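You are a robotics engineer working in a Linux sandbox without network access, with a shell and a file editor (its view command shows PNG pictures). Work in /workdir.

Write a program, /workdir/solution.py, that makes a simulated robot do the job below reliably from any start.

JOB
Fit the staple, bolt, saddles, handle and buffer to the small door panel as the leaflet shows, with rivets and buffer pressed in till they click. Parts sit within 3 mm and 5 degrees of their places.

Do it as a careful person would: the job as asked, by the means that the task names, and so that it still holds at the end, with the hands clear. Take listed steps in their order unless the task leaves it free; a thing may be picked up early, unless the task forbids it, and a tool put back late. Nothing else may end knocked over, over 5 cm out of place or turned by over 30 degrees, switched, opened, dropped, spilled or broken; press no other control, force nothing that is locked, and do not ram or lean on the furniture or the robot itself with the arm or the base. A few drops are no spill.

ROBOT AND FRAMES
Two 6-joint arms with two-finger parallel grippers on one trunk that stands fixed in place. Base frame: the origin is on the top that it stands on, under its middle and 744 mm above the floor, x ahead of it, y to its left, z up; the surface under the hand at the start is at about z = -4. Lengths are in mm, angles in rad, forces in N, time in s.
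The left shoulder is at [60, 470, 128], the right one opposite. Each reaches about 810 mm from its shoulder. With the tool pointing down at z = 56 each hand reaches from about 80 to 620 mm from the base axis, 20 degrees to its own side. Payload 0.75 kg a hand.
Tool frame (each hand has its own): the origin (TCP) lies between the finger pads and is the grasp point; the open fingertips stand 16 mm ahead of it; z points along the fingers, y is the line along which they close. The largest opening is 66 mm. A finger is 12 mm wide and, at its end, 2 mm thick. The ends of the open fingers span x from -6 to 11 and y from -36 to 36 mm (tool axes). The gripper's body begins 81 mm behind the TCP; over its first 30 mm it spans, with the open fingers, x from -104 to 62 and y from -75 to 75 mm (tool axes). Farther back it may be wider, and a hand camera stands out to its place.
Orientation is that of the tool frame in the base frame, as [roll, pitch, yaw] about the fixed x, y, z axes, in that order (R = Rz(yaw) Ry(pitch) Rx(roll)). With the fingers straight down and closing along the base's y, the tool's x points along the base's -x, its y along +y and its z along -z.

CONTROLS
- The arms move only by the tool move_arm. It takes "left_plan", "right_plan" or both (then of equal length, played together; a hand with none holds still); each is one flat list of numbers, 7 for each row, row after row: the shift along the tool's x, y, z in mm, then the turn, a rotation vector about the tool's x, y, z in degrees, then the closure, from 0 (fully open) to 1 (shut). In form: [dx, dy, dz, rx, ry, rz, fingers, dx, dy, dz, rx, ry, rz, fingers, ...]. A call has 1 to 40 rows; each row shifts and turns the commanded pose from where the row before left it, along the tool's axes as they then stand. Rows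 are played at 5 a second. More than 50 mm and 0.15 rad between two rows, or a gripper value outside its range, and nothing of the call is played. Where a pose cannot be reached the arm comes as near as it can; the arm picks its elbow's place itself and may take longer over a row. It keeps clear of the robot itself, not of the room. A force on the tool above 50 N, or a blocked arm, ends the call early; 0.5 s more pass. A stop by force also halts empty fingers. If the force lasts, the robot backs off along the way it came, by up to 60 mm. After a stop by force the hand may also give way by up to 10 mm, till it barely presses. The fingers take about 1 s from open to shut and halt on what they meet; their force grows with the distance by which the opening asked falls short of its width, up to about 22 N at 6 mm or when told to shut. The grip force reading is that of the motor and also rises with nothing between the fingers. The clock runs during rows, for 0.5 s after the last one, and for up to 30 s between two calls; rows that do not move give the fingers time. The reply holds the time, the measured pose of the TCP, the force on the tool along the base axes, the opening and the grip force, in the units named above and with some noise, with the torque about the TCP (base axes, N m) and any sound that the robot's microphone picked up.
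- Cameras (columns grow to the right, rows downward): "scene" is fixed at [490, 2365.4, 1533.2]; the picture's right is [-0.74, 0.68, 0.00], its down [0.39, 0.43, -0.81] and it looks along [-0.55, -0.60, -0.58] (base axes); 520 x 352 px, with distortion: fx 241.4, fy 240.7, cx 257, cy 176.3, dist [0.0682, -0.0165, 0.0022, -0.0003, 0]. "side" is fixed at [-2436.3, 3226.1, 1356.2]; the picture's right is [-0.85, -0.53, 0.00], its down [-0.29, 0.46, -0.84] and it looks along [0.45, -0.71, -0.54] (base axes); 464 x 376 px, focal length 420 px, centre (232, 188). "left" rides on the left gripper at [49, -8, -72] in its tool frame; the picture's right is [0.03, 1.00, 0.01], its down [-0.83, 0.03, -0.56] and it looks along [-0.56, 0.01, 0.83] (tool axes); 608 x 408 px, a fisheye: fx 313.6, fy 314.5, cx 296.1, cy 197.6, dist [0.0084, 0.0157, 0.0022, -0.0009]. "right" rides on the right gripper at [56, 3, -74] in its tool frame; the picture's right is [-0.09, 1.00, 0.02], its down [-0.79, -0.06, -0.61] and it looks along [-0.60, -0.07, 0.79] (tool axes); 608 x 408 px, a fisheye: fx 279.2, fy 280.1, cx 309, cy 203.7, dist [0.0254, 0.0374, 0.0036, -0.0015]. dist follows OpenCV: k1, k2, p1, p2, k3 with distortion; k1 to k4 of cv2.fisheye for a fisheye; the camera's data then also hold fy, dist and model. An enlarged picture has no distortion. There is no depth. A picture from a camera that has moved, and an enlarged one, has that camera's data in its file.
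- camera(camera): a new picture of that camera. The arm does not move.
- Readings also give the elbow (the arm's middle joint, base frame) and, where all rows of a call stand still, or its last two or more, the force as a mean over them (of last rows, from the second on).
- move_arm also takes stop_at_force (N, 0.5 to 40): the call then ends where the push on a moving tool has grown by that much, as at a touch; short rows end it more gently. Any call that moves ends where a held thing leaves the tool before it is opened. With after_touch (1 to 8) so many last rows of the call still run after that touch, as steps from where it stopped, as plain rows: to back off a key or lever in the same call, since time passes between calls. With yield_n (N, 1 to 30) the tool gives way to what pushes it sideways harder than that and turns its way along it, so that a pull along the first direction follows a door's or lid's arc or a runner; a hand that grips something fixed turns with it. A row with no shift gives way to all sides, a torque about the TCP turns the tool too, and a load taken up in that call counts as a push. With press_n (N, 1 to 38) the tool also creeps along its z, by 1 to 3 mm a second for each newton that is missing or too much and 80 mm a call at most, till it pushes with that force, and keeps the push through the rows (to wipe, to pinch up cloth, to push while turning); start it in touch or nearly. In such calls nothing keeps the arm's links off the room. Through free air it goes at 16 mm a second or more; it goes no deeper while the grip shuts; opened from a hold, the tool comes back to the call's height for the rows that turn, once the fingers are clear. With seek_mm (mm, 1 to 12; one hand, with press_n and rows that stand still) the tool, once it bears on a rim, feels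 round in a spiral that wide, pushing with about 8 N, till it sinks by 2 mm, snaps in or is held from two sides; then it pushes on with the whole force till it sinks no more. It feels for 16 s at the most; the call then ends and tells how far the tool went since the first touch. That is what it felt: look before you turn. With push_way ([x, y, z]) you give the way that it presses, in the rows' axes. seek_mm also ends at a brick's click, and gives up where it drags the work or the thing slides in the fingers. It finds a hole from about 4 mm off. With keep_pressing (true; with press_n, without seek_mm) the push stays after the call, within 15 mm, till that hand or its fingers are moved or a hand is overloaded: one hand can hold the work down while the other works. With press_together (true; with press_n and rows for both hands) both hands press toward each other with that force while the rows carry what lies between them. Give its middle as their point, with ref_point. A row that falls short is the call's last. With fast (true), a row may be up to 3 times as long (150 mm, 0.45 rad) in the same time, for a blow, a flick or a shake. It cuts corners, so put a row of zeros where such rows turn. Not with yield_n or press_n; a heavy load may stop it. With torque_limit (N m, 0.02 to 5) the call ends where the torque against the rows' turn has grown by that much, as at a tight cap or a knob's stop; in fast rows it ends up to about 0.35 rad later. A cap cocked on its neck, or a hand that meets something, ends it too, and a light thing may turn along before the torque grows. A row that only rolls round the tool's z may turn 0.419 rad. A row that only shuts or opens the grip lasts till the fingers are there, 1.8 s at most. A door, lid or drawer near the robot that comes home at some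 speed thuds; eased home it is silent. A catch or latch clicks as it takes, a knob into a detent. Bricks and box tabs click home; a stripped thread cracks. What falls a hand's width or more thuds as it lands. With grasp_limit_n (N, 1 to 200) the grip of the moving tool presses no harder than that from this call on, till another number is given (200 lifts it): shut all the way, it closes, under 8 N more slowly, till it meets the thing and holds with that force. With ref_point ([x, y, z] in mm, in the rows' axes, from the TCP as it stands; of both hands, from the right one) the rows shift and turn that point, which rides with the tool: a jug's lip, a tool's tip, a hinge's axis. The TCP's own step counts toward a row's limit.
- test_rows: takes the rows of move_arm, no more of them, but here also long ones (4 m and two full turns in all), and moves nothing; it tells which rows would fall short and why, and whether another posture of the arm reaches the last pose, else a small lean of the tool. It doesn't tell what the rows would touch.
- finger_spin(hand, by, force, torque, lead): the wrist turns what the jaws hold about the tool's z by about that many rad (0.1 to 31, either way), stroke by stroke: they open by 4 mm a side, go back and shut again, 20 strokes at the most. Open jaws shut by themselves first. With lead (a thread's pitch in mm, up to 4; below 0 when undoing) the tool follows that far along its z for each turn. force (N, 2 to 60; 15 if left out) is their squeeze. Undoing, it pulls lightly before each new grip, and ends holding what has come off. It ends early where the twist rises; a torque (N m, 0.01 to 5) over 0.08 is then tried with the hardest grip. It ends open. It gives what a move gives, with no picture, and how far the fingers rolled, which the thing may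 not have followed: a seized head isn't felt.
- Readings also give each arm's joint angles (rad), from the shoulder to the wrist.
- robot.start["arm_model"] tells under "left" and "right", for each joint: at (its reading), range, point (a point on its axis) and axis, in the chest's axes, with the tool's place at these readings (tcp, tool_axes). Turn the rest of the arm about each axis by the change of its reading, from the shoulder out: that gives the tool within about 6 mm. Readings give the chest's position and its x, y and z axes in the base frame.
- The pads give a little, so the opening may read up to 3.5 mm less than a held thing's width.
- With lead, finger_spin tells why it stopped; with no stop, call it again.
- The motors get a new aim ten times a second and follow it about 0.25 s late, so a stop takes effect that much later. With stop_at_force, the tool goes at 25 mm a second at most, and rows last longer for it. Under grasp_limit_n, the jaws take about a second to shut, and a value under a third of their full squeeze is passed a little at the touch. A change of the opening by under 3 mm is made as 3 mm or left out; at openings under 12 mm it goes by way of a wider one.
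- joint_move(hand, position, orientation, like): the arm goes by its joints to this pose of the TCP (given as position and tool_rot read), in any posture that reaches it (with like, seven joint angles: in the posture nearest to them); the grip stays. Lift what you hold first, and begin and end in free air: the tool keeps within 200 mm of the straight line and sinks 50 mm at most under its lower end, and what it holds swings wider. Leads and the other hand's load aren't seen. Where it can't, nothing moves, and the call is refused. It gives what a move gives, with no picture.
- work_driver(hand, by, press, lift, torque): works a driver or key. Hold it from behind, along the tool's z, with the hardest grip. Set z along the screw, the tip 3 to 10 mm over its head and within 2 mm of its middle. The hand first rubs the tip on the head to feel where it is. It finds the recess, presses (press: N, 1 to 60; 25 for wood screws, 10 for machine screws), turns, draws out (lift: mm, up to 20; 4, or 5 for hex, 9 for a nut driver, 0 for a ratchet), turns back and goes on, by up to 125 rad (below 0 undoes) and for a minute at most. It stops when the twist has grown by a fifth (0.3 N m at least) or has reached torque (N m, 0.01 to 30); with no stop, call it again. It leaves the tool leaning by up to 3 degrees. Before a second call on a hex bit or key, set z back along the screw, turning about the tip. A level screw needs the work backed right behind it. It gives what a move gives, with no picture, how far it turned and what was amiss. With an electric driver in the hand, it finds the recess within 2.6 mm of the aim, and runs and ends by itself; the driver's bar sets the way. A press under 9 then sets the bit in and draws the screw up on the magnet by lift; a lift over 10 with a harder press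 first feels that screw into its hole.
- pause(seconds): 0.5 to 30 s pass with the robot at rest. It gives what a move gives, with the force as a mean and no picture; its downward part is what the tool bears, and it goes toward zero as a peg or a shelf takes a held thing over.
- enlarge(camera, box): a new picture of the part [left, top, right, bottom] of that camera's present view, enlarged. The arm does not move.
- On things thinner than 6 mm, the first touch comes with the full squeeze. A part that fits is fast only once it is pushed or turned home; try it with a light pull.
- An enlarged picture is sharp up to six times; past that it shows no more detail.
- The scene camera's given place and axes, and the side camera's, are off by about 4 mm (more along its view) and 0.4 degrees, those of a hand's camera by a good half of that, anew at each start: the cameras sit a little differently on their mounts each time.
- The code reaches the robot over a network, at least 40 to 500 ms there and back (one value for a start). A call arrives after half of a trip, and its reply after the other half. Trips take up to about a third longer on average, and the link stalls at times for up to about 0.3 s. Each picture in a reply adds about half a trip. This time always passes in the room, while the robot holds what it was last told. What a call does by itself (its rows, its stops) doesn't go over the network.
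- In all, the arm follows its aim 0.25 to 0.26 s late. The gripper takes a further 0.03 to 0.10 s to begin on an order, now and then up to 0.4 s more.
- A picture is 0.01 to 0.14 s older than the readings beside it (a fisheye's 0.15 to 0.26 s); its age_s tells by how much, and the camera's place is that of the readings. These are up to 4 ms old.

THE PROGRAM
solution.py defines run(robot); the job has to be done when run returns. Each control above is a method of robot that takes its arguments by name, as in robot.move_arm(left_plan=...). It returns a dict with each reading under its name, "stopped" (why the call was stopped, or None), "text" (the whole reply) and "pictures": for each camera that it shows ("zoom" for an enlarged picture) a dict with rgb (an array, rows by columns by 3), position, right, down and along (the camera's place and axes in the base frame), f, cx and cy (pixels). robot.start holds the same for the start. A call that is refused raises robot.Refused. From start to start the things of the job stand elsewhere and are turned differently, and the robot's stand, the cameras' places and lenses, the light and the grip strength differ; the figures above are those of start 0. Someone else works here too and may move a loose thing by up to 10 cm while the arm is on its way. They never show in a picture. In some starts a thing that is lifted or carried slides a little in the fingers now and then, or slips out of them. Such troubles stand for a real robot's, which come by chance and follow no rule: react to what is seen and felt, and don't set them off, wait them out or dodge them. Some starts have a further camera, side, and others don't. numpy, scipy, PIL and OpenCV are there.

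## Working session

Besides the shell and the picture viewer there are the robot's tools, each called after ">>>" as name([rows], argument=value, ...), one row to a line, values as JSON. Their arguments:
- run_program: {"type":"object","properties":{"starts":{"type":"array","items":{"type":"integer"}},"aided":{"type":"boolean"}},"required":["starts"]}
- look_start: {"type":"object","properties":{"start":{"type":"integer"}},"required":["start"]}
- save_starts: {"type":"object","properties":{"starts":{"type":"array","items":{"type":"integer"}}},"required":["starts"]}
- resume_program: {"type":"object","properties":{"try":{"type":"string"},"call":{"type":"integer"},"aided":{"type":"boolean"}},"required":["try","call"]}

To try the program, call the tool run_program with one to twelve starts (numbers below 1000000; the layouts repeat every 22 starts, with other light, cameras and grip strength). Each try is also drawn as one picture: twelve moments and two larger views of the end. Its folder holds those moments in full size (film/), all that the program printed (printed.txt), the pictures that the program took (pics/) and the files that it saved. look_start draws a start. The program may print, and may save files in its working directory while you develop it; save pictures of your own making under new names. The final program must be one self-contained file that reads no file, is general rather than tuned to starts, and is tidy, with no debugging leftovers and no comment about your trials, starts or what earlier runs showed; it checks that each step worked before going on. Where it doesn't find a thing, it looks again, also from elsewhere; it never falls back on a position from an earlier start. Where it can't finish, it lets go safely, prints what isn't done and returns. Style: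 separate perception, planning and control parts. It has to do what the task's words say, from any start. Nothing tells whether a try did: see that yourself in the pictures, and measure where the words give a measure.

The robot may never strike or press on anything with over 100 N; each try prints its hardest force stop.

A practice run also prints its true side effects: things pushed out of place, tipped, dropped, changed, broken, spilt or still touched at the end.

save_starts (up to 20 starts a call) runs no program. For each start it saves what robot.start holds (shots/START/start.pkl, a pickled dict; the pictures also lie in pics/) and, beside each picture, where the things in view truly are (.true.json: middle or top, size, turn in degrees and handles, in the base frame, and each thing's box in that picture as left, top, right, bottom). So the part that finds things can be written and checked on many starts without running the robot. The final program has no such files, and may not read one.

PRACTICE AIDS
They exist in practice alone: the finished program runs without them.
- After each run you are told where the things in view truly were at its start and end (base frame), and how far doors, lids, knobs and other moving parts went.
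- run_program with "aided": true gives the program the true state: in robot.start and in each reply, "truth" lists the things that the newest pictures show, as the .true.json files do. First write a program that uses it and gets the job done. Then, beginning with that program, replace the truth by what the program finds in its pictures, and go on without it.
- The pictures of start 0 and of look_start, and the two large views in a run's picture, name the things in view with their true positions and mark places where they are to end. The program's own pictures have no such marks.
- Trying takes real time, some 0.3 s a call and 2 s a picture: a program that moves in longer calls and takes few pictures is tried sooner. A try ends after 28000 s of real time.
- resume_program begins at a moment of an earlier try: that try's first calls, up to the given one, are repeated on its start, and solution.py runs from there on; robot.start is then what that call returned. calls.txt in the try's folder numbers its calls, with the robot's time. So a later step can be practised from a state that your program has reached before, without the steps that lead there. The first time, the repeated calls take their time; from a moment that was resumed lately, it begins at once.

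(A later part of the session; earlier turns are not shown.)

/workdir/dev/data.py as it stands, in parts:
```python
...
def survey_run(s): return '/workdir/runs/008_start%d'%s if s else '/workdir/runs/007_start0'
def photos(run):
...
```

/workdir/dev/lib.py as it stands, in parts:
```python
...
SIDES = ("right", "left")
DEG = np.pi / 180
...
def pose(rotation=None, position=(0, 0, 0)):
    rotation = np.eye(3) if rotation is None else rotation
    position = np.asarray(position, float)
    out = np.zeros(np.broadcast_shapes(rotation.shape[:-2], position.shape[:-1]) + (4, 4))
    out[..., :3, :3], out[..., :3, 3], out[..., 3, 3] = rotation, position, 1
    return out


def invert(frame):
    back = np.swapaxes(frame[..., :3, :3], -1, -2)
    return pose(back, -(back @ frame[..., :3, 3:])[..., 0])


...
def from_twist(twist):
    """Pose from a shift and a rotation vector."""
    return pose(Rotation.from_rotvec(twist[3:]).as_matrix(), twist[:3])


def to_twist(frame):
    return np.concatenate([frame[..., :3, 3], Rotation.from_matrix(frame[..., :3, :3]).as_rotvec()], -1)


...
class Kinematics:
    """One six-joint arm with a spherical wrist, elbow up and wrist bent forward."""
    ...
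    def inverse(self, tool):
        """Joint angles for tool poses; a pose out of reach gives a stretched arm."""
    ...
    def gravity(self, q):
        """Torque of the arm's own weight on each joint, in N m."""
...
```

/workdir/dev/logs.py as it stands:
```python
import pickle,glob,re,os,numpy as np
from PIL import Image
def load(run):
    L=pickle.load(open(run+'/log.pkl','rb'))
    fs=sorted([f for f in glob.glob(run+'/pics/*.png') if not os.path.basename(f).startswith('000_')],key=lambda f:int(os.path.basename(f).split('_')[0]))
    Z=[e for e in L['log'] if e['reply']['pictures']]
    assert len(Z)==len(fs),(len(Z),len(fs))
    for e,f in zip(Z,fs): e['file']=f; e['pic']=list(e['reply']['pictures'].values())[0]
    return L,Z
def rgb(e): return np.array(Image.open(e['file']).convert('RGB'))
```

```bash
cd /workdir && python3 - <<'E'
import sys; sys.path.insert(0,'/workdir/dev')
from data import *
np.set_printoptions(formatter={'float':lambda x:'%5.2f'%x})
GIVE = np.array([2,1.9,1.7,9,6,9])*1e-3
L,Z=load('runs/010_start1'); K=Kinematics(L['start'],'right')
import collections; D=collections.defaultdict(list)
for e in Z:
    if 'ctl' in e:
        size,n,c,q,pq=e['ctl']; f=K.forward
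        D[size,n].append([to_twist(invert(f(c))@f(pq))*[1,1,1,1e3,1e3,1e3],to_twist(invert(f(pq))@f(q))*[1,1,1,1e3,1e3,1e3],(c-pq+GIVE*K.gravity(q))*1e3])
for k,v in D.items():
    v=np.array(v); print(k,*v.std(0))
for k in ((.04,10),(.4,2),(2,1)):
    for r in D[k]: print(*r)
    print()
E
```

```text
(0.04, 10) [ 0.41  0.00  1.27  0.05  0.07  0.02] [ 0.05  0.00  0.02  0.05  0.07  0.02] [ 0.08  1.74  2.80  0.81  4.52  1.28]
(0.15, 5) [ 0.96  0.35  0.52  0.74  1.03  0.68] [ 0.12  0.15  0.12  0.40  0.44  0.50] [ 1.43  2.61  3.04  0.58  1.58  2.00]
(0.4, 2) [ 0.34  0.21  0.41  0.36  0.61  0.82] [ 0.09  0.10  0.13  0.66  0.39  0.88] [ 0.31  0.97  1.37  0.44  1.23  1.25]
(0.9, 1) [ 0.19  0.10  0.42  0.42  0.26  0.93] [ 0.08  0.13  0.16  0.34  0.26  0.34] [ 0.23  1.29  1.02  0.53  1.19  1.37]
(2, 1) [ 0.26  0.17  0.27  0.42  0.43  1.19] [ 0.15  0.09  0.09  0.51  0.73  0.45] [ 0.29  0.98  1.36  0.48  1.08  1.26]
(5, 1) [ 0.58  0.23  0.30  0.70  0.54  1.10] [ 0.15  0.12  0.19  0.83  0.53  0.56] [ 0.76  0.88  1.50  1.52  1.41  2.56]
(1, 5) [ 0.55  0.28  0.81  0.48  0.56  1.29] [ 0.13  0.12  0.16  0.59  0.48  0.60] [ 0.42  2.67  1.45  2.25  2.54  3.62]
[ 1.40 -0.34 -0.12 -0.35  8.30 -1.71] [ 0.23 -0.16 -0.37 -0.79  0.77  0.21] [ 1.41 11.43  8.29 -5.74 -4.80  7.65]
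[ 1.27 -0.34 -0.49 -0.35  8.33 -1.71] [ 0.23 -0.16 -0.37 -0.79  0.73  0.21] [ 1.42 11.90  9.18 -6.01 -6.15  8.08]
[ 1.13 -0.34 -0.87 -0.32  8.33 -1.75] [ 0.32 -0.16 -0.40 -0.81  0.73  0.25] [ 1.40 12.38 10.06 -6.22 -7.50  8.48]
[ 1.00 -0.34 -1.24 -0.32  8.33 -1.75] [ 0.32 -0.16 -0.40 -0.81  0.73  0.25] [ 1.40 12.87 10.93 -6.47 -8.82  8.88]
[ 0.86 -0.34 -1.61 -0.32  8.40 -1.74] [ 0.32 -0.16 -0.41 -0.81  0.66  0.24] [ 1.42 13.34 11.82 -6.77 -10.19  9.32]
[ 0.73 -0.34 -1.99 -0.28  8.41 -1.76] [ 0.32 -0.16 -0.41 -0.86  0.66  0.26] [ 1.40 13.82 12.70 -6.97 -11.56  9.69]
[ 0.59 -0.34 -2.36 -0.28  8.44 -1.76] [ 0.35 -0.16 -0.32 -0.86  0.63  0.26] [ 1.41 14.31 13.57 -7.24 -12.90 10.11]
[ 0.59 -0.34 -2.68 -0.28  8.48 -1.76] [ 0.22 -0.16 -0.38 -0.85  0.59  0.26] [ 1.25 14.94 13.93 -7.40 -13.92 10.25]
[ 0.45 -0.34 -3.05 -0.28  8.48 -1.76] [ 0.22 -0.16 -0.38 -0.85  0.59  0.26] [ 1.25 15.44 14.78 -7.65 -15.25 10.65]
[ 0.31 -0.34 -3.43 -0.28  8.48 -1.76] [ 0.22 -0.16 -0.38 -0.85  0.59  0.26] [ 1.25 15.95 15.64 -7.90 -16.57 11.05]
[ 0.18 -0.34 -3.81 -0.21  8.48 -1.78] [ 0.22 -0.16 -0.38 -0.92  0.59  0.27] [ 1.23 16.43 16.52 -8.07 -17.94 11.40]
[ 0.04 -0.35 -4.18 -0.17  8.52 -1.79] [ 0.22 -0.15 -0.38 -0.97  0.54  0.29] [ 1.22 16.92 17.40 -8.31 -19.33 11.80]

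[ 2.17 -0.64 -5.51  1.34  9.55 -0.19] [ 0.05 -0.06 -0.40  0.45 -0.48  0.74] [-2.55 23.29 12.11 -6.36 -23.04  5.60]
[ 2.35 -0.59 -5.58  1.19  9.49  1.06] [ 0.09 -0.11  0.01  0.09 -0.42  1.38] [-2.94 23.86 11.46 -6.37 -22.90  4.00]
[ 2.08 -0.47 -5.78  1.10  9.72  0.79] [ 0.04 -0.03 -0.09 -0.49 -0.65 -0.24] [-2.83 23.48 12.97 -6.90 -24.08  4.91]
[ 1.81 -0.32 -5.29  1.00  9.29 -0.10] [ 0.16 -0.08 -0.42 -0.40 -0.22  0.65] [-2.61 21.94 13.32 -6.58 -22.47  5.60]
[ 1.88 -0.47 -5.41  0.60  9.48 -0.43] [ 0.34 -0.03 -0.18  0.01 -0.41  0.98] [-2.12 22.69 12.82 -7.37 -22.51  6.94]
[ 1.96 -0.50 -5.07  0.79  8.75 -0.10] [ 0.08  0.10 -0.14 -0.18  0.32  0.65] [-2.30 22.53 11.61 -6.36 -20.75  5.60]
[ 1.69 -0.50 -5.83  0.79  8.75 -0.10] [ 0.08  0.10 -0.14 -0.18  0.32  0.65] [-2.30 23.55 13.31 -6.86 -23.39  6.41]
[ 2.54 -0.69 -4.69  1.99 10.89 -0.22] [ 0.11 -0.02 -0.32 -0.26  0.17  0.59] [-2.46 22.01 10.70 -6.65 -21.84  5.52]
[ 2.12 -0.15 -4.58  0.67 10.32 -0.94] [ 0.15 -0.15 -0.29 -1.80  0.74 -0.56] [-2.65 20.77 12.16 -7.54 -20.79  6.66]
[ 1.58 -0.05 -5.01  0.82  9.11  0.76] [ 0.11 -0.15 -0.28 -1.42 -0.04 -1.32] [-2.77 20.88 13.87 -6.75 -21.72  4.71]
[ 1.31 -0.05 -5.76  0.82  9.15  0.76] [ 0.11 -0.15 -0.29 -1.42 -0.08 -1.32] [-2.76 21.92 15.57 -7.31 -24.40  5.57]
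[ 2.32 -0.34 -4.98  1.04  8.94  2.26] [ 0.28 -0.26 -0.44 -0.90  0.13 -0.77] [-3.31 22.88 10.46 -6.07 -20.50  2.07]

[ 1.84 -0.39 -5.58  0.42  9.85 -1.83] [ 0.06 -0.01 -0.32 -0.55 -0.79  0.33] [-2.17 22.59 13.63 -7.82 -23.40  8.64]
[ 1.86 -0.66 -6.05  0.39  9.40 -2.34] [ 0.44 -0.14 -0.21 -0.53 -0.34  0.84] [-1.87 24.32 13.07 -7.90 -24.14  9.75]
[ 1.37 -0.46 -6.44  1.10  8.94  0.55] [ 0.19 -0.04 -0.09 -0.49  0.12 -0.00] [-2.37 23.90 15.40 -7.13 -26.14  6.30]
[ 1.81 -0.57 -6.08  0.09  8.73 -1.64] [ 0.01 -0.03 -0.33 -0.22  0.34  0.14] [-2.09 24.82 12.57 -7.84 -23.42  8.90]
[ 1.88 -0.49 -6.20  0.08  8.85 -1.37] [ 0.10 -0.11 -0.05 -0.21  0.21 -0.13] [-2.45 25.16 12.55 -8.01 -23.89  8.49]
[ 1.83 -0.50 -6.00 -0.06  8.51 -0.99] [ 0.34 -0.20 -0.32 -0.07  0.55 -0.51] [-2.26 24.95 12.07 -7.94 -22.83  8.18]
[ 2.02 -0.39 -6.06 -0.11  8.62 -1.01] [ 0.18 -0.31 -0.16 -0.02  0.44 -0.49] [-2.82 25.41 11.55 -8.00 -22.94  7.75]
[ 1.13 -0.05 -5.85  0.34  8.53  1.44] [ 0.10 -0.05 -0.13  0.79 -0.46  0.06] [-2.48 22.68 15.14 -7.86 -23.85  5.74]
[ 1.80 -0.27 -5.61  0.20  9.27 -0.01] [ 0.36 -0.13 -0.17  0.59 -1.20  0.56] [-2.50 23.68 12.48 -8.42 -22.76  7.27]
[ 1.80 -0.68 -6.23  0.67  9.58 -0.43] [ 0.43 -0.02 -0.22  0.12 -1.51  0.99] [-1.92 25.55 12.47 -8.90 -25.00  8.94]
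[ 1.82 -0.40 -5.59  1.03  9.58  1.45] [ 0.46 -0.20 -0.13  0.10 -1.51  0.04] [-2.51 23.76 12.39 -8.11 -23.51  5.70]
[ 2.19 -0.33 -5.66 -0.30  9.11  0.05] [ 0.24 -0.17 -0.22  1.09 -1.04  0.51] [-2.77 25.28 10.26 -8.99 -21.76  7.38]
```

```bash
cd /workdir && sed -n 5,8p runs/010_start1/calls.txt | cut -c1-400; python3 - <<'E'
import sys; sys.path.insert(0,'/workdir/dev')
from data import *
np.set_printoptions(formatter={'float':lambda x:'%5.2f'%x})
GIVE = np.array([2,1.9,1.7,9,6,9])*1e-3
def commands(L,side,dp,dr):
    C=None
    for e in L['log']:
        a=e['args']
        if e['name']=='joint_move' and a['hand']==side: C=pose(Rotation.from_euler('xyz',a['orientation']).as_matrix(),a['position'])
        if side+'_plan' in a:
            for r in np.reshape(a[side+'_plan'],(-1,7)): C=C@from_twist(np.append(np.round(r[:3],dp),np.round(r[3:6],dr)*DEG))
        e['C']=C
for dp,dr in ((5,5),(1,5),(1,1),(1,2)):
  out=[]
  for k in (0,1,2,5,6,7,8):
    L,cal,P=photos(survey_run(k))
    for side in SIDES:
        K=cal.arms[side]; commands(L,side,dp,dr); A=[]; q0=None
        for p in P:
            if p.side==side:
                if q0 is not None: A.append((K.inverse(p.e['C'])-p.q,p.q-q0,K.gravity(p.q)))
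                q0=p.q
        A=np.array(A); o=[]
        for j in range(6):
            ok=abs(A[:,1,j])>.01; sg=np.sign(A[ok,1,j]); M=np.column_stack([sg,A[ok,2,j]]); y=A[ok,0,j]*1e3
            x=np.linalg.solve(M.T@M+np.diag([0,.01]),M.T@y); o.append((*x,np.std(M@x-y)))
        out.append(o)
  print(dp,dr,*np.mean(out,0).T,'\n   ',*np.std(out,0).T)
L,Z=load('runs/010_start1'); K=Kinematics(L['start'],'right'); commands(L,'right',1,1)
for e in Z[10:60]:
    if 'ctl' in e:
        size,n,c,q,pq=e['ctl']; f=K.forward; print(size,e['C'][:3,3],f(pq)[:3,3],(K.inverse(e['C'])-pq+GIVE*K.gravity(q))*1e3)
E
```

```text
5 11.2 s move_arm
6 11.6 s enlarge
7 15.1 s move_arm
8 15.5 s enlarge
5 5 [ 1.53 11.02  6.96  1.79  2.06  3.81] [ 0.00 -1.98 -1.64 -9.21 -7.49  0.00] [ 3.26  4.69  5.98  2.18  4.19  3.73] 
    [ 0.89  1.26  2.18  0.97  1.27  1.32] [ 0.00  0.12  0.29  3.53  8.01  0.00] [ 1.12  1.28  1.52  0.57  1.00  0.82]
1 5 [ 1.54 10.91  6.91  1.81  2.12  3.78] [ 0.00 -1.96 -1.64 -9.17 -7.29 -0.00] [ 3.22  4.74  5.91  2.15  4.08  3.70] 
    [ 0.93  1.24  2.13  0.97  1.16  1.27] [ 0.00  0.16  0.40  3.49  6.62  0.00] [ 1.06  1.31  1.57  0.58  1.01  0.83]
1 1 [ 2.30 11.18  7.34  1.89  1.30  3.22] [ 0.00 -2.02 -1.37 -11.53 -13.98  0.00] [ 4.75  5.30  7.36  3.15  5.19  5.35] 
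    [ 1.66  2.51  2.42  1.44  2.47  2.06] [ 0.00  0.28  1.04  8.07 15.42  0.00] [ 1.65  2.18  2.48  1.02  1.28  1.10]
1 2 [ 1.53 10.91  6.86  1.79  2.20  3.84] [ 0.00 -1.96 -1.64 -8.84 -6.60  0.00] [ 3.23  4.76  5.88  2.21  4.08  3.68] 
    [ 0.90  1.26  2.22  0.95  1.18  1.29] [ 0.00  0.16  0.39  3.74  6.69  0.00] [ 1.02  1.30  1.58  0.62  1.01  0.77]
0.04 [399.93 -300.10 135.07] [398.53 -300.34 134.12] [ 1.85  9.89  8.48 -7.50 -4.83  9.64]
0.04 [399.93 -300.10 135.07] [398.53 -300.35 134.11] [ 1.84  9.86  8.51 -7.49 -4.89  9.65]
0.15 [399.59 -300.10 139.20] [398.61 -300.29 137.68] [ 2.36  7.68  9.09 -7.31 -3.78  9.33]
0.15 [399.29 -300.10 138.56] [398.61 -300.29 137.68] [ 2.86  7.64 11.42 -7.87 -5.90 10.55]
0.15 [398.99 -300.10 137.92] [398.58 -300.54 136.04] [ 3.63  5.60 10.32 -7.09 -3.73  8.72]
0.15 [398.69 -300.10 137.28] [398.57 -300.54 136.03] [ 4.15  5.53 12.68 -7.76 -5.93 10.02]
0.15 [398.40 -300.10 136.63] [397.66 -300.94 134.67] [ 4.45  5.73 10.37 -8.46 -6.12 11.52]
0.15 [398.10 -300.10 135.99] [397.82 -300.94 134.75] [ 5.13  6.04 12.35 -8.73 -7.00 12.10]
0.15 [397.80 -300.10 135.35] [397.06 -301.48 132.96] [ 5.68  5.95  8.56 -8.25 -4.63 12.07]
0.15 [397.50 -300.10 134.71] [396.94 -300.39 133.08] [ 3.11  5.59 11.33 -7.57 -5.62  8.19]
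0.15 [397.20 -300.10 134.07] [395.96 -301.00 131.16] [ 3.48  5.72  6.92 -7.16 -3.45  9.00]
0.15 [396.91 -300.10 133.43] [396.32 -300.76 131.05] [ 3.99  5.04  9.34 -7.43 -3.53  9.52]
0.15 [396.61 -300.10 132.79] [396.32 -300.78 131.06] [ 4.44  5.05 11.63 -7.78 -5.71 10.46]
0.15 [396.31 -300.10 132.14] [396.32 -301.12 130.05] [ 5.87  4.30 11.16 -8.16 -4.35 11.07]
0.4 [396.33 -300.10 140.24] [396.08 -300.64 138.64] [ 4.11  5.48 11.25 -7.17 -4.65  9.61]
0.4 [396.42 -300.10 139.42] [395.88 -300.59 137.84] [ 3.57  6.26 10.44 -7.12 -4.59  7.84]
0.4 [396.50 -300.10 138.60] [396.07 -300.47 137.33] [ 3.54  6.10 11.78 -7.60 -5.85  8.58]
0.4 [396.59 -300.10 137.78] [396.49 -300.32 136.16] [ 3.61  4.76 11.97 -7.21 -4.31  9.11]
0.4 [396.68 -300.10 136.96] [396.38 -300.47 135.44] [ 3.95  5.72 11.30 -7.94 -4.42 10.29]
0.4 [396.76 -300.10 136.14] [396.42 -300.50 134.30] [ 3.62  5.76  9.92 -6.88 -2.73  8.78]
0.4 [396.85 -300.10 135.32] [396.42 -300.50 134.30] [ 3.47  6.99 11.46 -7.32 -5.45  9.42]
0.4 [396.94 -300.10 134.50] [396.01 -300.69 132.14] [ 3.16  5.66  8.68 -7.05 -3.97  8.36]
0.4 [397.03 -300.10 133.68] [396.44 -300.15 131.38] [ 2.83  4.63  9.97 -7.88 -2.99  9.33]
0.4 [397.11 -300.10 132.86] [396.80 -300.05 131.17] [ 2.57  4.96 11.52 -7.03 -3.99  7.22]
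0.4 [397.20 -300.10 132.04] [396.80 -300.05 131.17] [ 2.43  6.20 13.04 -7.52 -6.74  7.91]
0.4 [397.29 -300.10 131.22] [396.11 -300.34 129.28] [ 1.73  7.37  7.76 -6.22 -2.91  4.24]
0.9 [397.19 -300.10 139.92] [397.00 -300.16 138.27] [ 2.90  4.77 11.87 -6.66 -4.30  7.45]
0.9 [397.19 -300.10 139.07] [396.90 -300.13 137.86] [ 2.80  5.52 12.62 -7.16 -5.76  8.15]
0.9 [397.18 -300.10 138.21] [396.49 -300.24 136.55] [ 2.68  6.30 10.13 -7.43 -3.96  9.19]
0.9 [397.17 -300.10 137.36] [396.49 -300.23 136.55] [ 2.70  7.29 12.05 -7.96 -6.78 10.11]
0.9 [397.17 -300.10 136.50] [396.61 -300.25 135.28] [ 3.07  6.81 11.01 -8.00 -4.63 11.16]
0.9 [397.16 -300.10 135.65] [396.61 -300.25 135.28] [ 3.07  7.82 12.92 -8.49 -7.49 12.04]
0.9 [397.15 -300.10 134.79] [396.71 -300.00 133.68] [ 2.37  6.08 12.25 -7.48 -5.56  8.06]
0.9 [397.15 -300.10 133.94] [396.52 -300.37 133.10] [ 3.06  7.71 11.31 -7.83 -5.71  9.44]
0.9 [397.14 -300.10 133.09] [396.33 -300.36 132.01] [ 2.86  8.09  9.98 -7.83 -4.47 10.66]
0.9 [397.13 -300.10 132.23] [396.42 -300.29 130.80] [ 2.75  7.07  9.90 -7.52 -3.80  9.96]
0.9 [397.12 -300.10 131.38] [396.60 -300.37 130.27] [ 2.83  6.63 11.70 -7.06 -6.03  8.11]
0.9 [397.12 -300.10 130.52] [396.20 -300.26 129.27] [ 2.41  7.65 10.00 -7.81 -4.82  8.70]
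2 [397.08 -300.10 139.35] [396.36 -300.39 137.62] [ 3.22  6.36  9.91 -7.96 -4.04 10.81]
2 [397.08 -300.10 137.32] [396.19 -300.66 136.05] [ 3.52  7.98  9.55 -8.01 -4.87 11.92]
2 [397.07 -300.10 135.30] [396.51 -300.46 134.58] [ 3.03  7.46 12.09 -7.21 -6.96  8.48]
2 [397.07 -300.10 133.27] [396.22 -300.57 132.10] [ 3.32  8.27  9.46 -7.89 -4.33 11.08]
2 [397.07 -300.10 131.25] [396.11 -300.49 130.19] [ 2.96  8.50  9.64 -8.03 -4.90 10.68]
2 [397.06 -300.10 129.22] [396.23 -300.50 128.01] [ 3.16  8.19  9.36 -7.93 -3.93 10.38]
2 [397.06 -300.10 127.20] [396.03 -300.39 126.01] [ 2.60  8.55  9.04 -7.96 -4.13  9.94]
2 [397.05 -300.10 125.17] [396.93 -300.05 124.11] [ 2.96  5.72 12.83 -7.79 -5.13  7.94]
2 [397.05 -300.10 123.15] [396.39 -300.27 121.66] [ 2.94  6.62 10.36 -8.32 -4.14  9.48]
2 [397.04 -300.10 121.12] [396.18 -300.68 120.24] [ 3.53  8.39 10.56 -8.76 -6.47 11.15]
2 [397.04 -300.10 119.10] [396.38 -300.40 117.64] [ 2.95  6.51 10.67 -7.94 -5.08  7.92]
2 [397.04 -300.10 117.08] [396.00 -300.33 115.57] [ 2.69  7.93  8.74 -8.79 -3.43  9.60]
```

```bash
cd /workdir && ls -la . src dev tools runs && cat src/00_head.py src/10_shapes.py
```

```text
.:
total 60
drwxr-xr-x  9 agent agent  4096 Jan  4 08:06 .
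drwxr-xr-x 22 root  root   4096 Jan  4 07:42 ..
drwxr-xr-x  3 agent agent  4096 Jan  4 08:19 dev
drwxr-xr-x  2 agent agent  4096 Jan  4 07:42 pics
drwxr-xr-x 22 agent agent  4096 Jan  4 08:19 runs
drwxr-xr-x 14 agent agent  4096 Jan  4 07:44 shots
-rw-r--r--  1 agent agent 21258 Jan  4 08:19 solution.py
drwxr-xr-x  2 agent agent  4096 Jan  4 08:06 src
drwxr-xr-x  3 agent agent  4096 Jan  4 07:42 start0
drwxr-xr-x  2 agent agent  4096 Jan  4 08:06 tools

dev:
total 100
drwxr-xr-x 3 agent agent  4096 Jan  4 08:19 .
drwxr-xr-x 9 agent agent  4096 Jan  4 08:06 ..
drwxr-xr-x 2 agent agent  4096 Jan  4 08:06 __pycache__
-rw-r--r-- 1 agent agent  3686 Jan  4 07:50 base0.py
-rw-r--r-- 1 agent agent  1864 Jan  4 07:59 c0.py
-rw-r--r-- 1 agent agent  2299 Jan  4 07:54 cal1.py
-rw-r--r-- 1 agent agent  2164 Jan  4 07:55 cal2.py
-rw-r--r-- 1 agent agent  2199 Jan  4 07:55 cal3.py
-rw-r--r-- 1 agent agent  2392 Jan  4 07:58 cal4.py
-rw-r--r-- 1 agent agent  2532 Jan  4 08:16 data.py
-rw-r--r-- 1 agent agent  1058 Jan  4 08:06 devlog.py
-rw-r--r-- 1 agent agent   923 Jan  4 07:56 fr1.py
-rw-r--r-- 1 agent agent   394 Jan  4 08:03 fr2.py
-rw-r--r-- 1 agent agent 19836 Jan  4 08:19 lib.py
-rw-r--r-- 1 agent agent   542 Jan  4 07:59 logs.py
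-rw-r--r-- 1 agent agent  8274 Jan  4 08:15 measure.py
-rw-r--r-- 1 agent agent  1950 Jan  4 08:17 x_ctl.py
-rw-r--r-- 1 agent agent  1420 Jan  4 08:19 x_ctl2.py
-rw-r--r-- 1 agent agent  2918 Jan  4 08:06 x_survey.py

runs:
total 88
drwxr-xr-x 22 agent agent 4096 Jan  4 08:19 .
drwxr-xr-x  9 agent agent 4096 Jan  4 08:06 ..
drwxr-xr-x  4 agent agent 4096 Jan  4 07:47 002_start0
drwxr-xr-x  4 agent agent 4096 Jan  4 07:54 003_start0
drwxr-xr-x  4 agent agent 4096 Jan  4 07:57 004_start0
drwxr-xr-x  4 agent agent 4096 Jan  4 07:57 004_start1
drwxr-xr-x  4 agent agent 4096 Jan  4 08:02 005_start0
drwxr-xr-x  4 agent agent 4096 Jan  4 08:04 006_start0
drwxr-xr-x  4 agent agent 4096 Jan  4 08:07 007_start0
drwxr-xr-x  4 agent agent 4096 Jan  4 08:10 008_start1
drwxr-xr-x  4 agent agent 4096 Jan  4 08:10 008_start10
drwxr-xr-x  4 agent agent 4096 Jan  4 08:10 008_start11
drwxr-xr-x  4 agent agent 4096 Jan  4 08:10 008_start2
drwxr-xr-x  4 agent agent 4096 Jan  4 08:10 008_start3
drwxr-xr-x  4 agent agent 4096 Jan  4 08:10 008_start4
drwxr-xr-x  4 agent agent 4096 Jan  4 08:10 008_start5
drwxr-xr-x  4 agent agent 4096 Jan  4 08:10 008_start6
drwxr-xr-x  4 agent agent 4096 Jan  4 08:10 008_start7
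drwxr-xr-x  4 agent agent 4096 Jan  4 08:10 008_start8
drwxr-xr-x  4 agent agent 4096 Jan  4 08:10 008_start9
drwxr-xr-x  4 agent agent 4096 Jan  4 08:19 009_start1
drwxr-xr-x  4 agent agent 4096 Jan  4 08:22 010_start1

src:
total 36
drwxr-xr-x 2 agent agent 4096 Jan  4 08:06 .
drwxr-xr-x 9 agent agent 4096 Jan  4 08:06 ..
-rw-r--r-- 1 agent agent 6915 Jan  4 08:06 00_head.py
-rw-r--r-- 1 agent agent  548 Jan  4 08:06 10_shapes.py
-rw-r--r-- 1 agent agent 9503 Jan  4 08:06 20_camera.py
-rw-r--r-- 1 agent agent 2864 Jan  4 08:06 60_control.py

tools:
total 16
drwxr-xr-x 2 agent agent 4096 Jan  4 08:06 .
drwxr-xr-x 9 agent agent 4096 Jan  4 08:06 ..
-rwxr-xr-x 1 agent agent  438 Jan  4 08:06 build.py
-rwxr-xr-x 1 agent agent  780 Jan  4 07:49 mont.py
"""Fits the staple, bolt, saddles, handle, rivets and buffer to the small door panel.

Both arms are first calibrated against the panel's holes. Then the bench is surveyed and the parts
are fitted in the leaflet's order; each one is measured in the hand before it is set down and is
looked at again afterwards. Lengths are in mm, angles in rad, poses are 4 x 4 matrices.
"""
import itertools
from dataclasses import dataclass, field

import cv2
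import numpy as np
from scipy import ndimage
from scipy.optimize import least_squares
from scipy.spatial import ConvexHull
from scipy.spatial.transform import Rotation

SIDES = ("right", "left")
DEG = np.pi / 180
UP = np.array([0.0, 0.0, 1.0])


class Setback(Exception):
    """A step did not work out; it may be tried again after a new look."""


# ======================================================================================
# Geometry
# ======================================================================================

def turn(axis, angle):
    """Rotation(s) about the x, y or z axis (0, 1, 2)."""
    angle = np.asarray(angle, float)
    i, j = (axis + 1) % 3, (axis + 2) % 3
    out = np.zeros(angle.shape + (3, 3))
    out[..., axis, axis] = 1
    out[..., i, i] = out[..., j, j] = np.cos(angle)
    out[..., j, i] = np.sin(angle)
    out[..., i, j] = -np.sin(angle)
    return out


def pose(rotation=None, position=(0, 0, 0)):
    rotation = np.eye(3) if rotation is None else rotation
    position = np.asarray(position, float)
    out = np.zeros(np.broadcast_shapes(rotation.shape[:-2], position.shape[:-1]) + (4, 4))
    out[..., :3, :3], out[..., :3, 3], out[..., 3, 3] = rotation, position, 1
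    return out


def invert(frame):
    back = np.swapaxes(frame[..., :3, :3], -1, -2)
    return pose(back, -(back @ frame[..., :3, 3:])[..., 0])


def apply(frame, points):
    """Points (one, or rows of them) moved by one pose or by a stack of poses."""
    points = np.asarray(points, float)
    if points.ndim == 1:
        return frame[..., :3, :3] @ points + frame[..., :3, 3]
    return points @ np.swapaxes(frame[..., :3, :3], -1, -2) + frame[..., None, :3, 3]


def shifted(frame, offset):
    return pose(frame[..., :3, :3], frame[..., :3, 3] + offset)


def from_twist(twist):
    """Pose from a shift and a rotation vector."""
    return pose(Rotation.from_rotvec(twist[3:]).as_matrix(), twist[:3])


def to_twist(frame):
    return np.concatenate([frame[..., :3, 3], Rotation.from_matrix(frame[..., :3, :3]).as_rotvec()], -1)


def nudged(frame, twist, pivot):
    """The pose after a shift and a turn about a pivot, both given in the outer frame."""
    return shifted(from_twist(twist) @ shifted(frame, -pivot), pivot)


def norm(vectors):
    return np.linalg.norm(vectors, axis=-1)


def unit(vectors):
    vectors = np.asarray(vectors, float)
    return vectors / np.maximum(norm(vectors), 1e-9)[..., None]


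def angle_between(a, b):
    return np.arccos(np.clip((unit(a) * unit(b)).sum(-1), -1, 1))


def swing(a, b):
    """Rotation vector of the shortest turn that takes direction a to direction b."""
    return unit(np.cross(a, b)) * angle_between(a, b)


def grid(*axes):
    """All combinations of the given values, one array for each."""
    return [values.ravel() for values in np.meshgrid(*axes, indexing="ij")]


class Kinematics:
    """One six-joint arm with a spherical wrist, elbow up and wrist bent forward."""

    def __init__(self, start, side):
        model = start["arm_model"][side]
        points = np.array(model["point"])
        upper = points[3] - points[1]
        self.sign = np.sign(model["axis"][0][2])
        self.shoulder = points[1] + np.round(start["chest position"])
        self.upper, self.fore = norm(upper), norm(points[5] - points[3])
        self.hand = norm(model["tcp"] - points[5])
        ahead = turn(2, self.sign * model["at"][0])[:, 0]
        self.crank = np.arctan2(upper @ ahead, upper[2]) - model["at"][1]
        limits = np.delete(model["range"], 2, axis=0)
        self.low = np.maximum(limits[:, 0] + 0.08, [-9, -9, self.crank + 0.3, -2.3, 0.3, -9])
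        self.high = np.minimum(limits[:, 1] - 0.08, [9, 9, 2.85, 2.3, 2.05, 9])

    def frames(self, q):
        """Elbow, wrist, the six joint axes and the tool's pose."""
        q = np.moveaxis(np.asarray(q, float), -1, 0)
        waist = turn(2, self.sign * q[0])
        fore = waist @ turn(1, q[1] + q[2])
        rolled = fore @ turn(2, self.sign * q[3])
        tool = rolled @ turn(1, q[4]) @ turn(2, self.sign * q[5])
        elbow = self.shoulder + self.upper * (waist @ turn(1, q[1] + self.crank))[..., 2]
        wrist = elbow + self.fore * fore[..., 2]
        axes = np.stack([self.sign * waist[..., 2], waist[..., 1], waist[..., 1],
                         self.sign * fore[..., 2], rolled[..., 1], self.sign * tool[..., 2]], -2)
        return elbow, wrist, axes, pose(tool, wrist + self.hand * tool[..., 2])

    def forward(self, q):
        return self.frames(q)[3]

    def inverse(self, tool):
        """Joint angles for tool poses; a pose out of reach gives a stretched arm."""
        x, y, z = np.moveaxis(tool[..., :3, 3] - self.hand * tool[..., :3, 2] - self.shoulder, -1, 0)
        cosine = (x * x + y * y + z * z - self.upper ** 2 - self.fore ** 2) / (2 * self.upper * self.fore)
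        bend, heading = np.arccos(np.clip(cosine, -1, 1)), np.arctan2(y, x)
        lean = (np.arctan2(np.hypot(x, y), z)
                - np.arctan2(self.fore * np.sin(bend), self.upper + self.fore * np.cos(bend)))
        m = np.swapaxes(turn(2, heading) @ turn(1, lean + bend), -1, -2) @ tool[..., :3, :3]
        return np.stack([self.sign * heading, lean - self.crank, bend + self.crank,
                         self.sign * np.arctan2(m[..., 1, 2], m[..., 0, 2]),
                         np.arccos(np.clip(m[..., 2, 2], -1, 1)),
                         self.sign * np.arctan2(m[..., 2, 1], -m[..., 2, 0])], -1)

    def slack(self, q):
        """Distance to the nearest joint limit or singular posture; below 0 when beyond it."""
        return np.minimum(q - self.low, self.high - q).min(-1)

    def jacobian(self, q, point):
        """Shift of a point on the tool and turn of the tool, for each joint."""
        elbow, wrist, axes, _ = self.frames(q)
        origins = np.array([self.shoulder, self.shoulder, elbow, wrist, wrist, wrist])
        return np.hstack([np.cross(axes, point - origins), axes]).T

    def gravity(self, q):
        """Torque of the arm's own weight on each joint, in N m."""
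        elbow, wrist, _, tool = self.frames(q)
        links = ((2, 7.7, self.shoulder + 0.65 * (elbow - self.shoulder)),
                 (3, 12.5, (elbow + wrist) / 2), (6, 9.5, wrist + 120 * tool[:3, 2]))
        torque = np.zeros(6)
        for joints, weight, centre in links:
            torque[:joints] -= weight * self.jacobian(q, centre)[2, :joints] / 1000
        return torque
# ======================================================================================
# The things of the job, at size factor 1
# ======================================================================================

# Panel frame: on its top face, in the middle of the left saddle, x along the bolt.
PANEL_HOLES = np.array([[36, -52, 0], [84, -52, 0], [0, 23, 0], [0, -23, 0], [111, 23, 0], [111, -23, 0],
                        [-83, 19, 0], [-83, -89, 0], [107, -105, 0]], float)
PANEL_MIDDLE = np.array([6.0, -35.0, 0.0])
PANEL_TOP = 30.0
```

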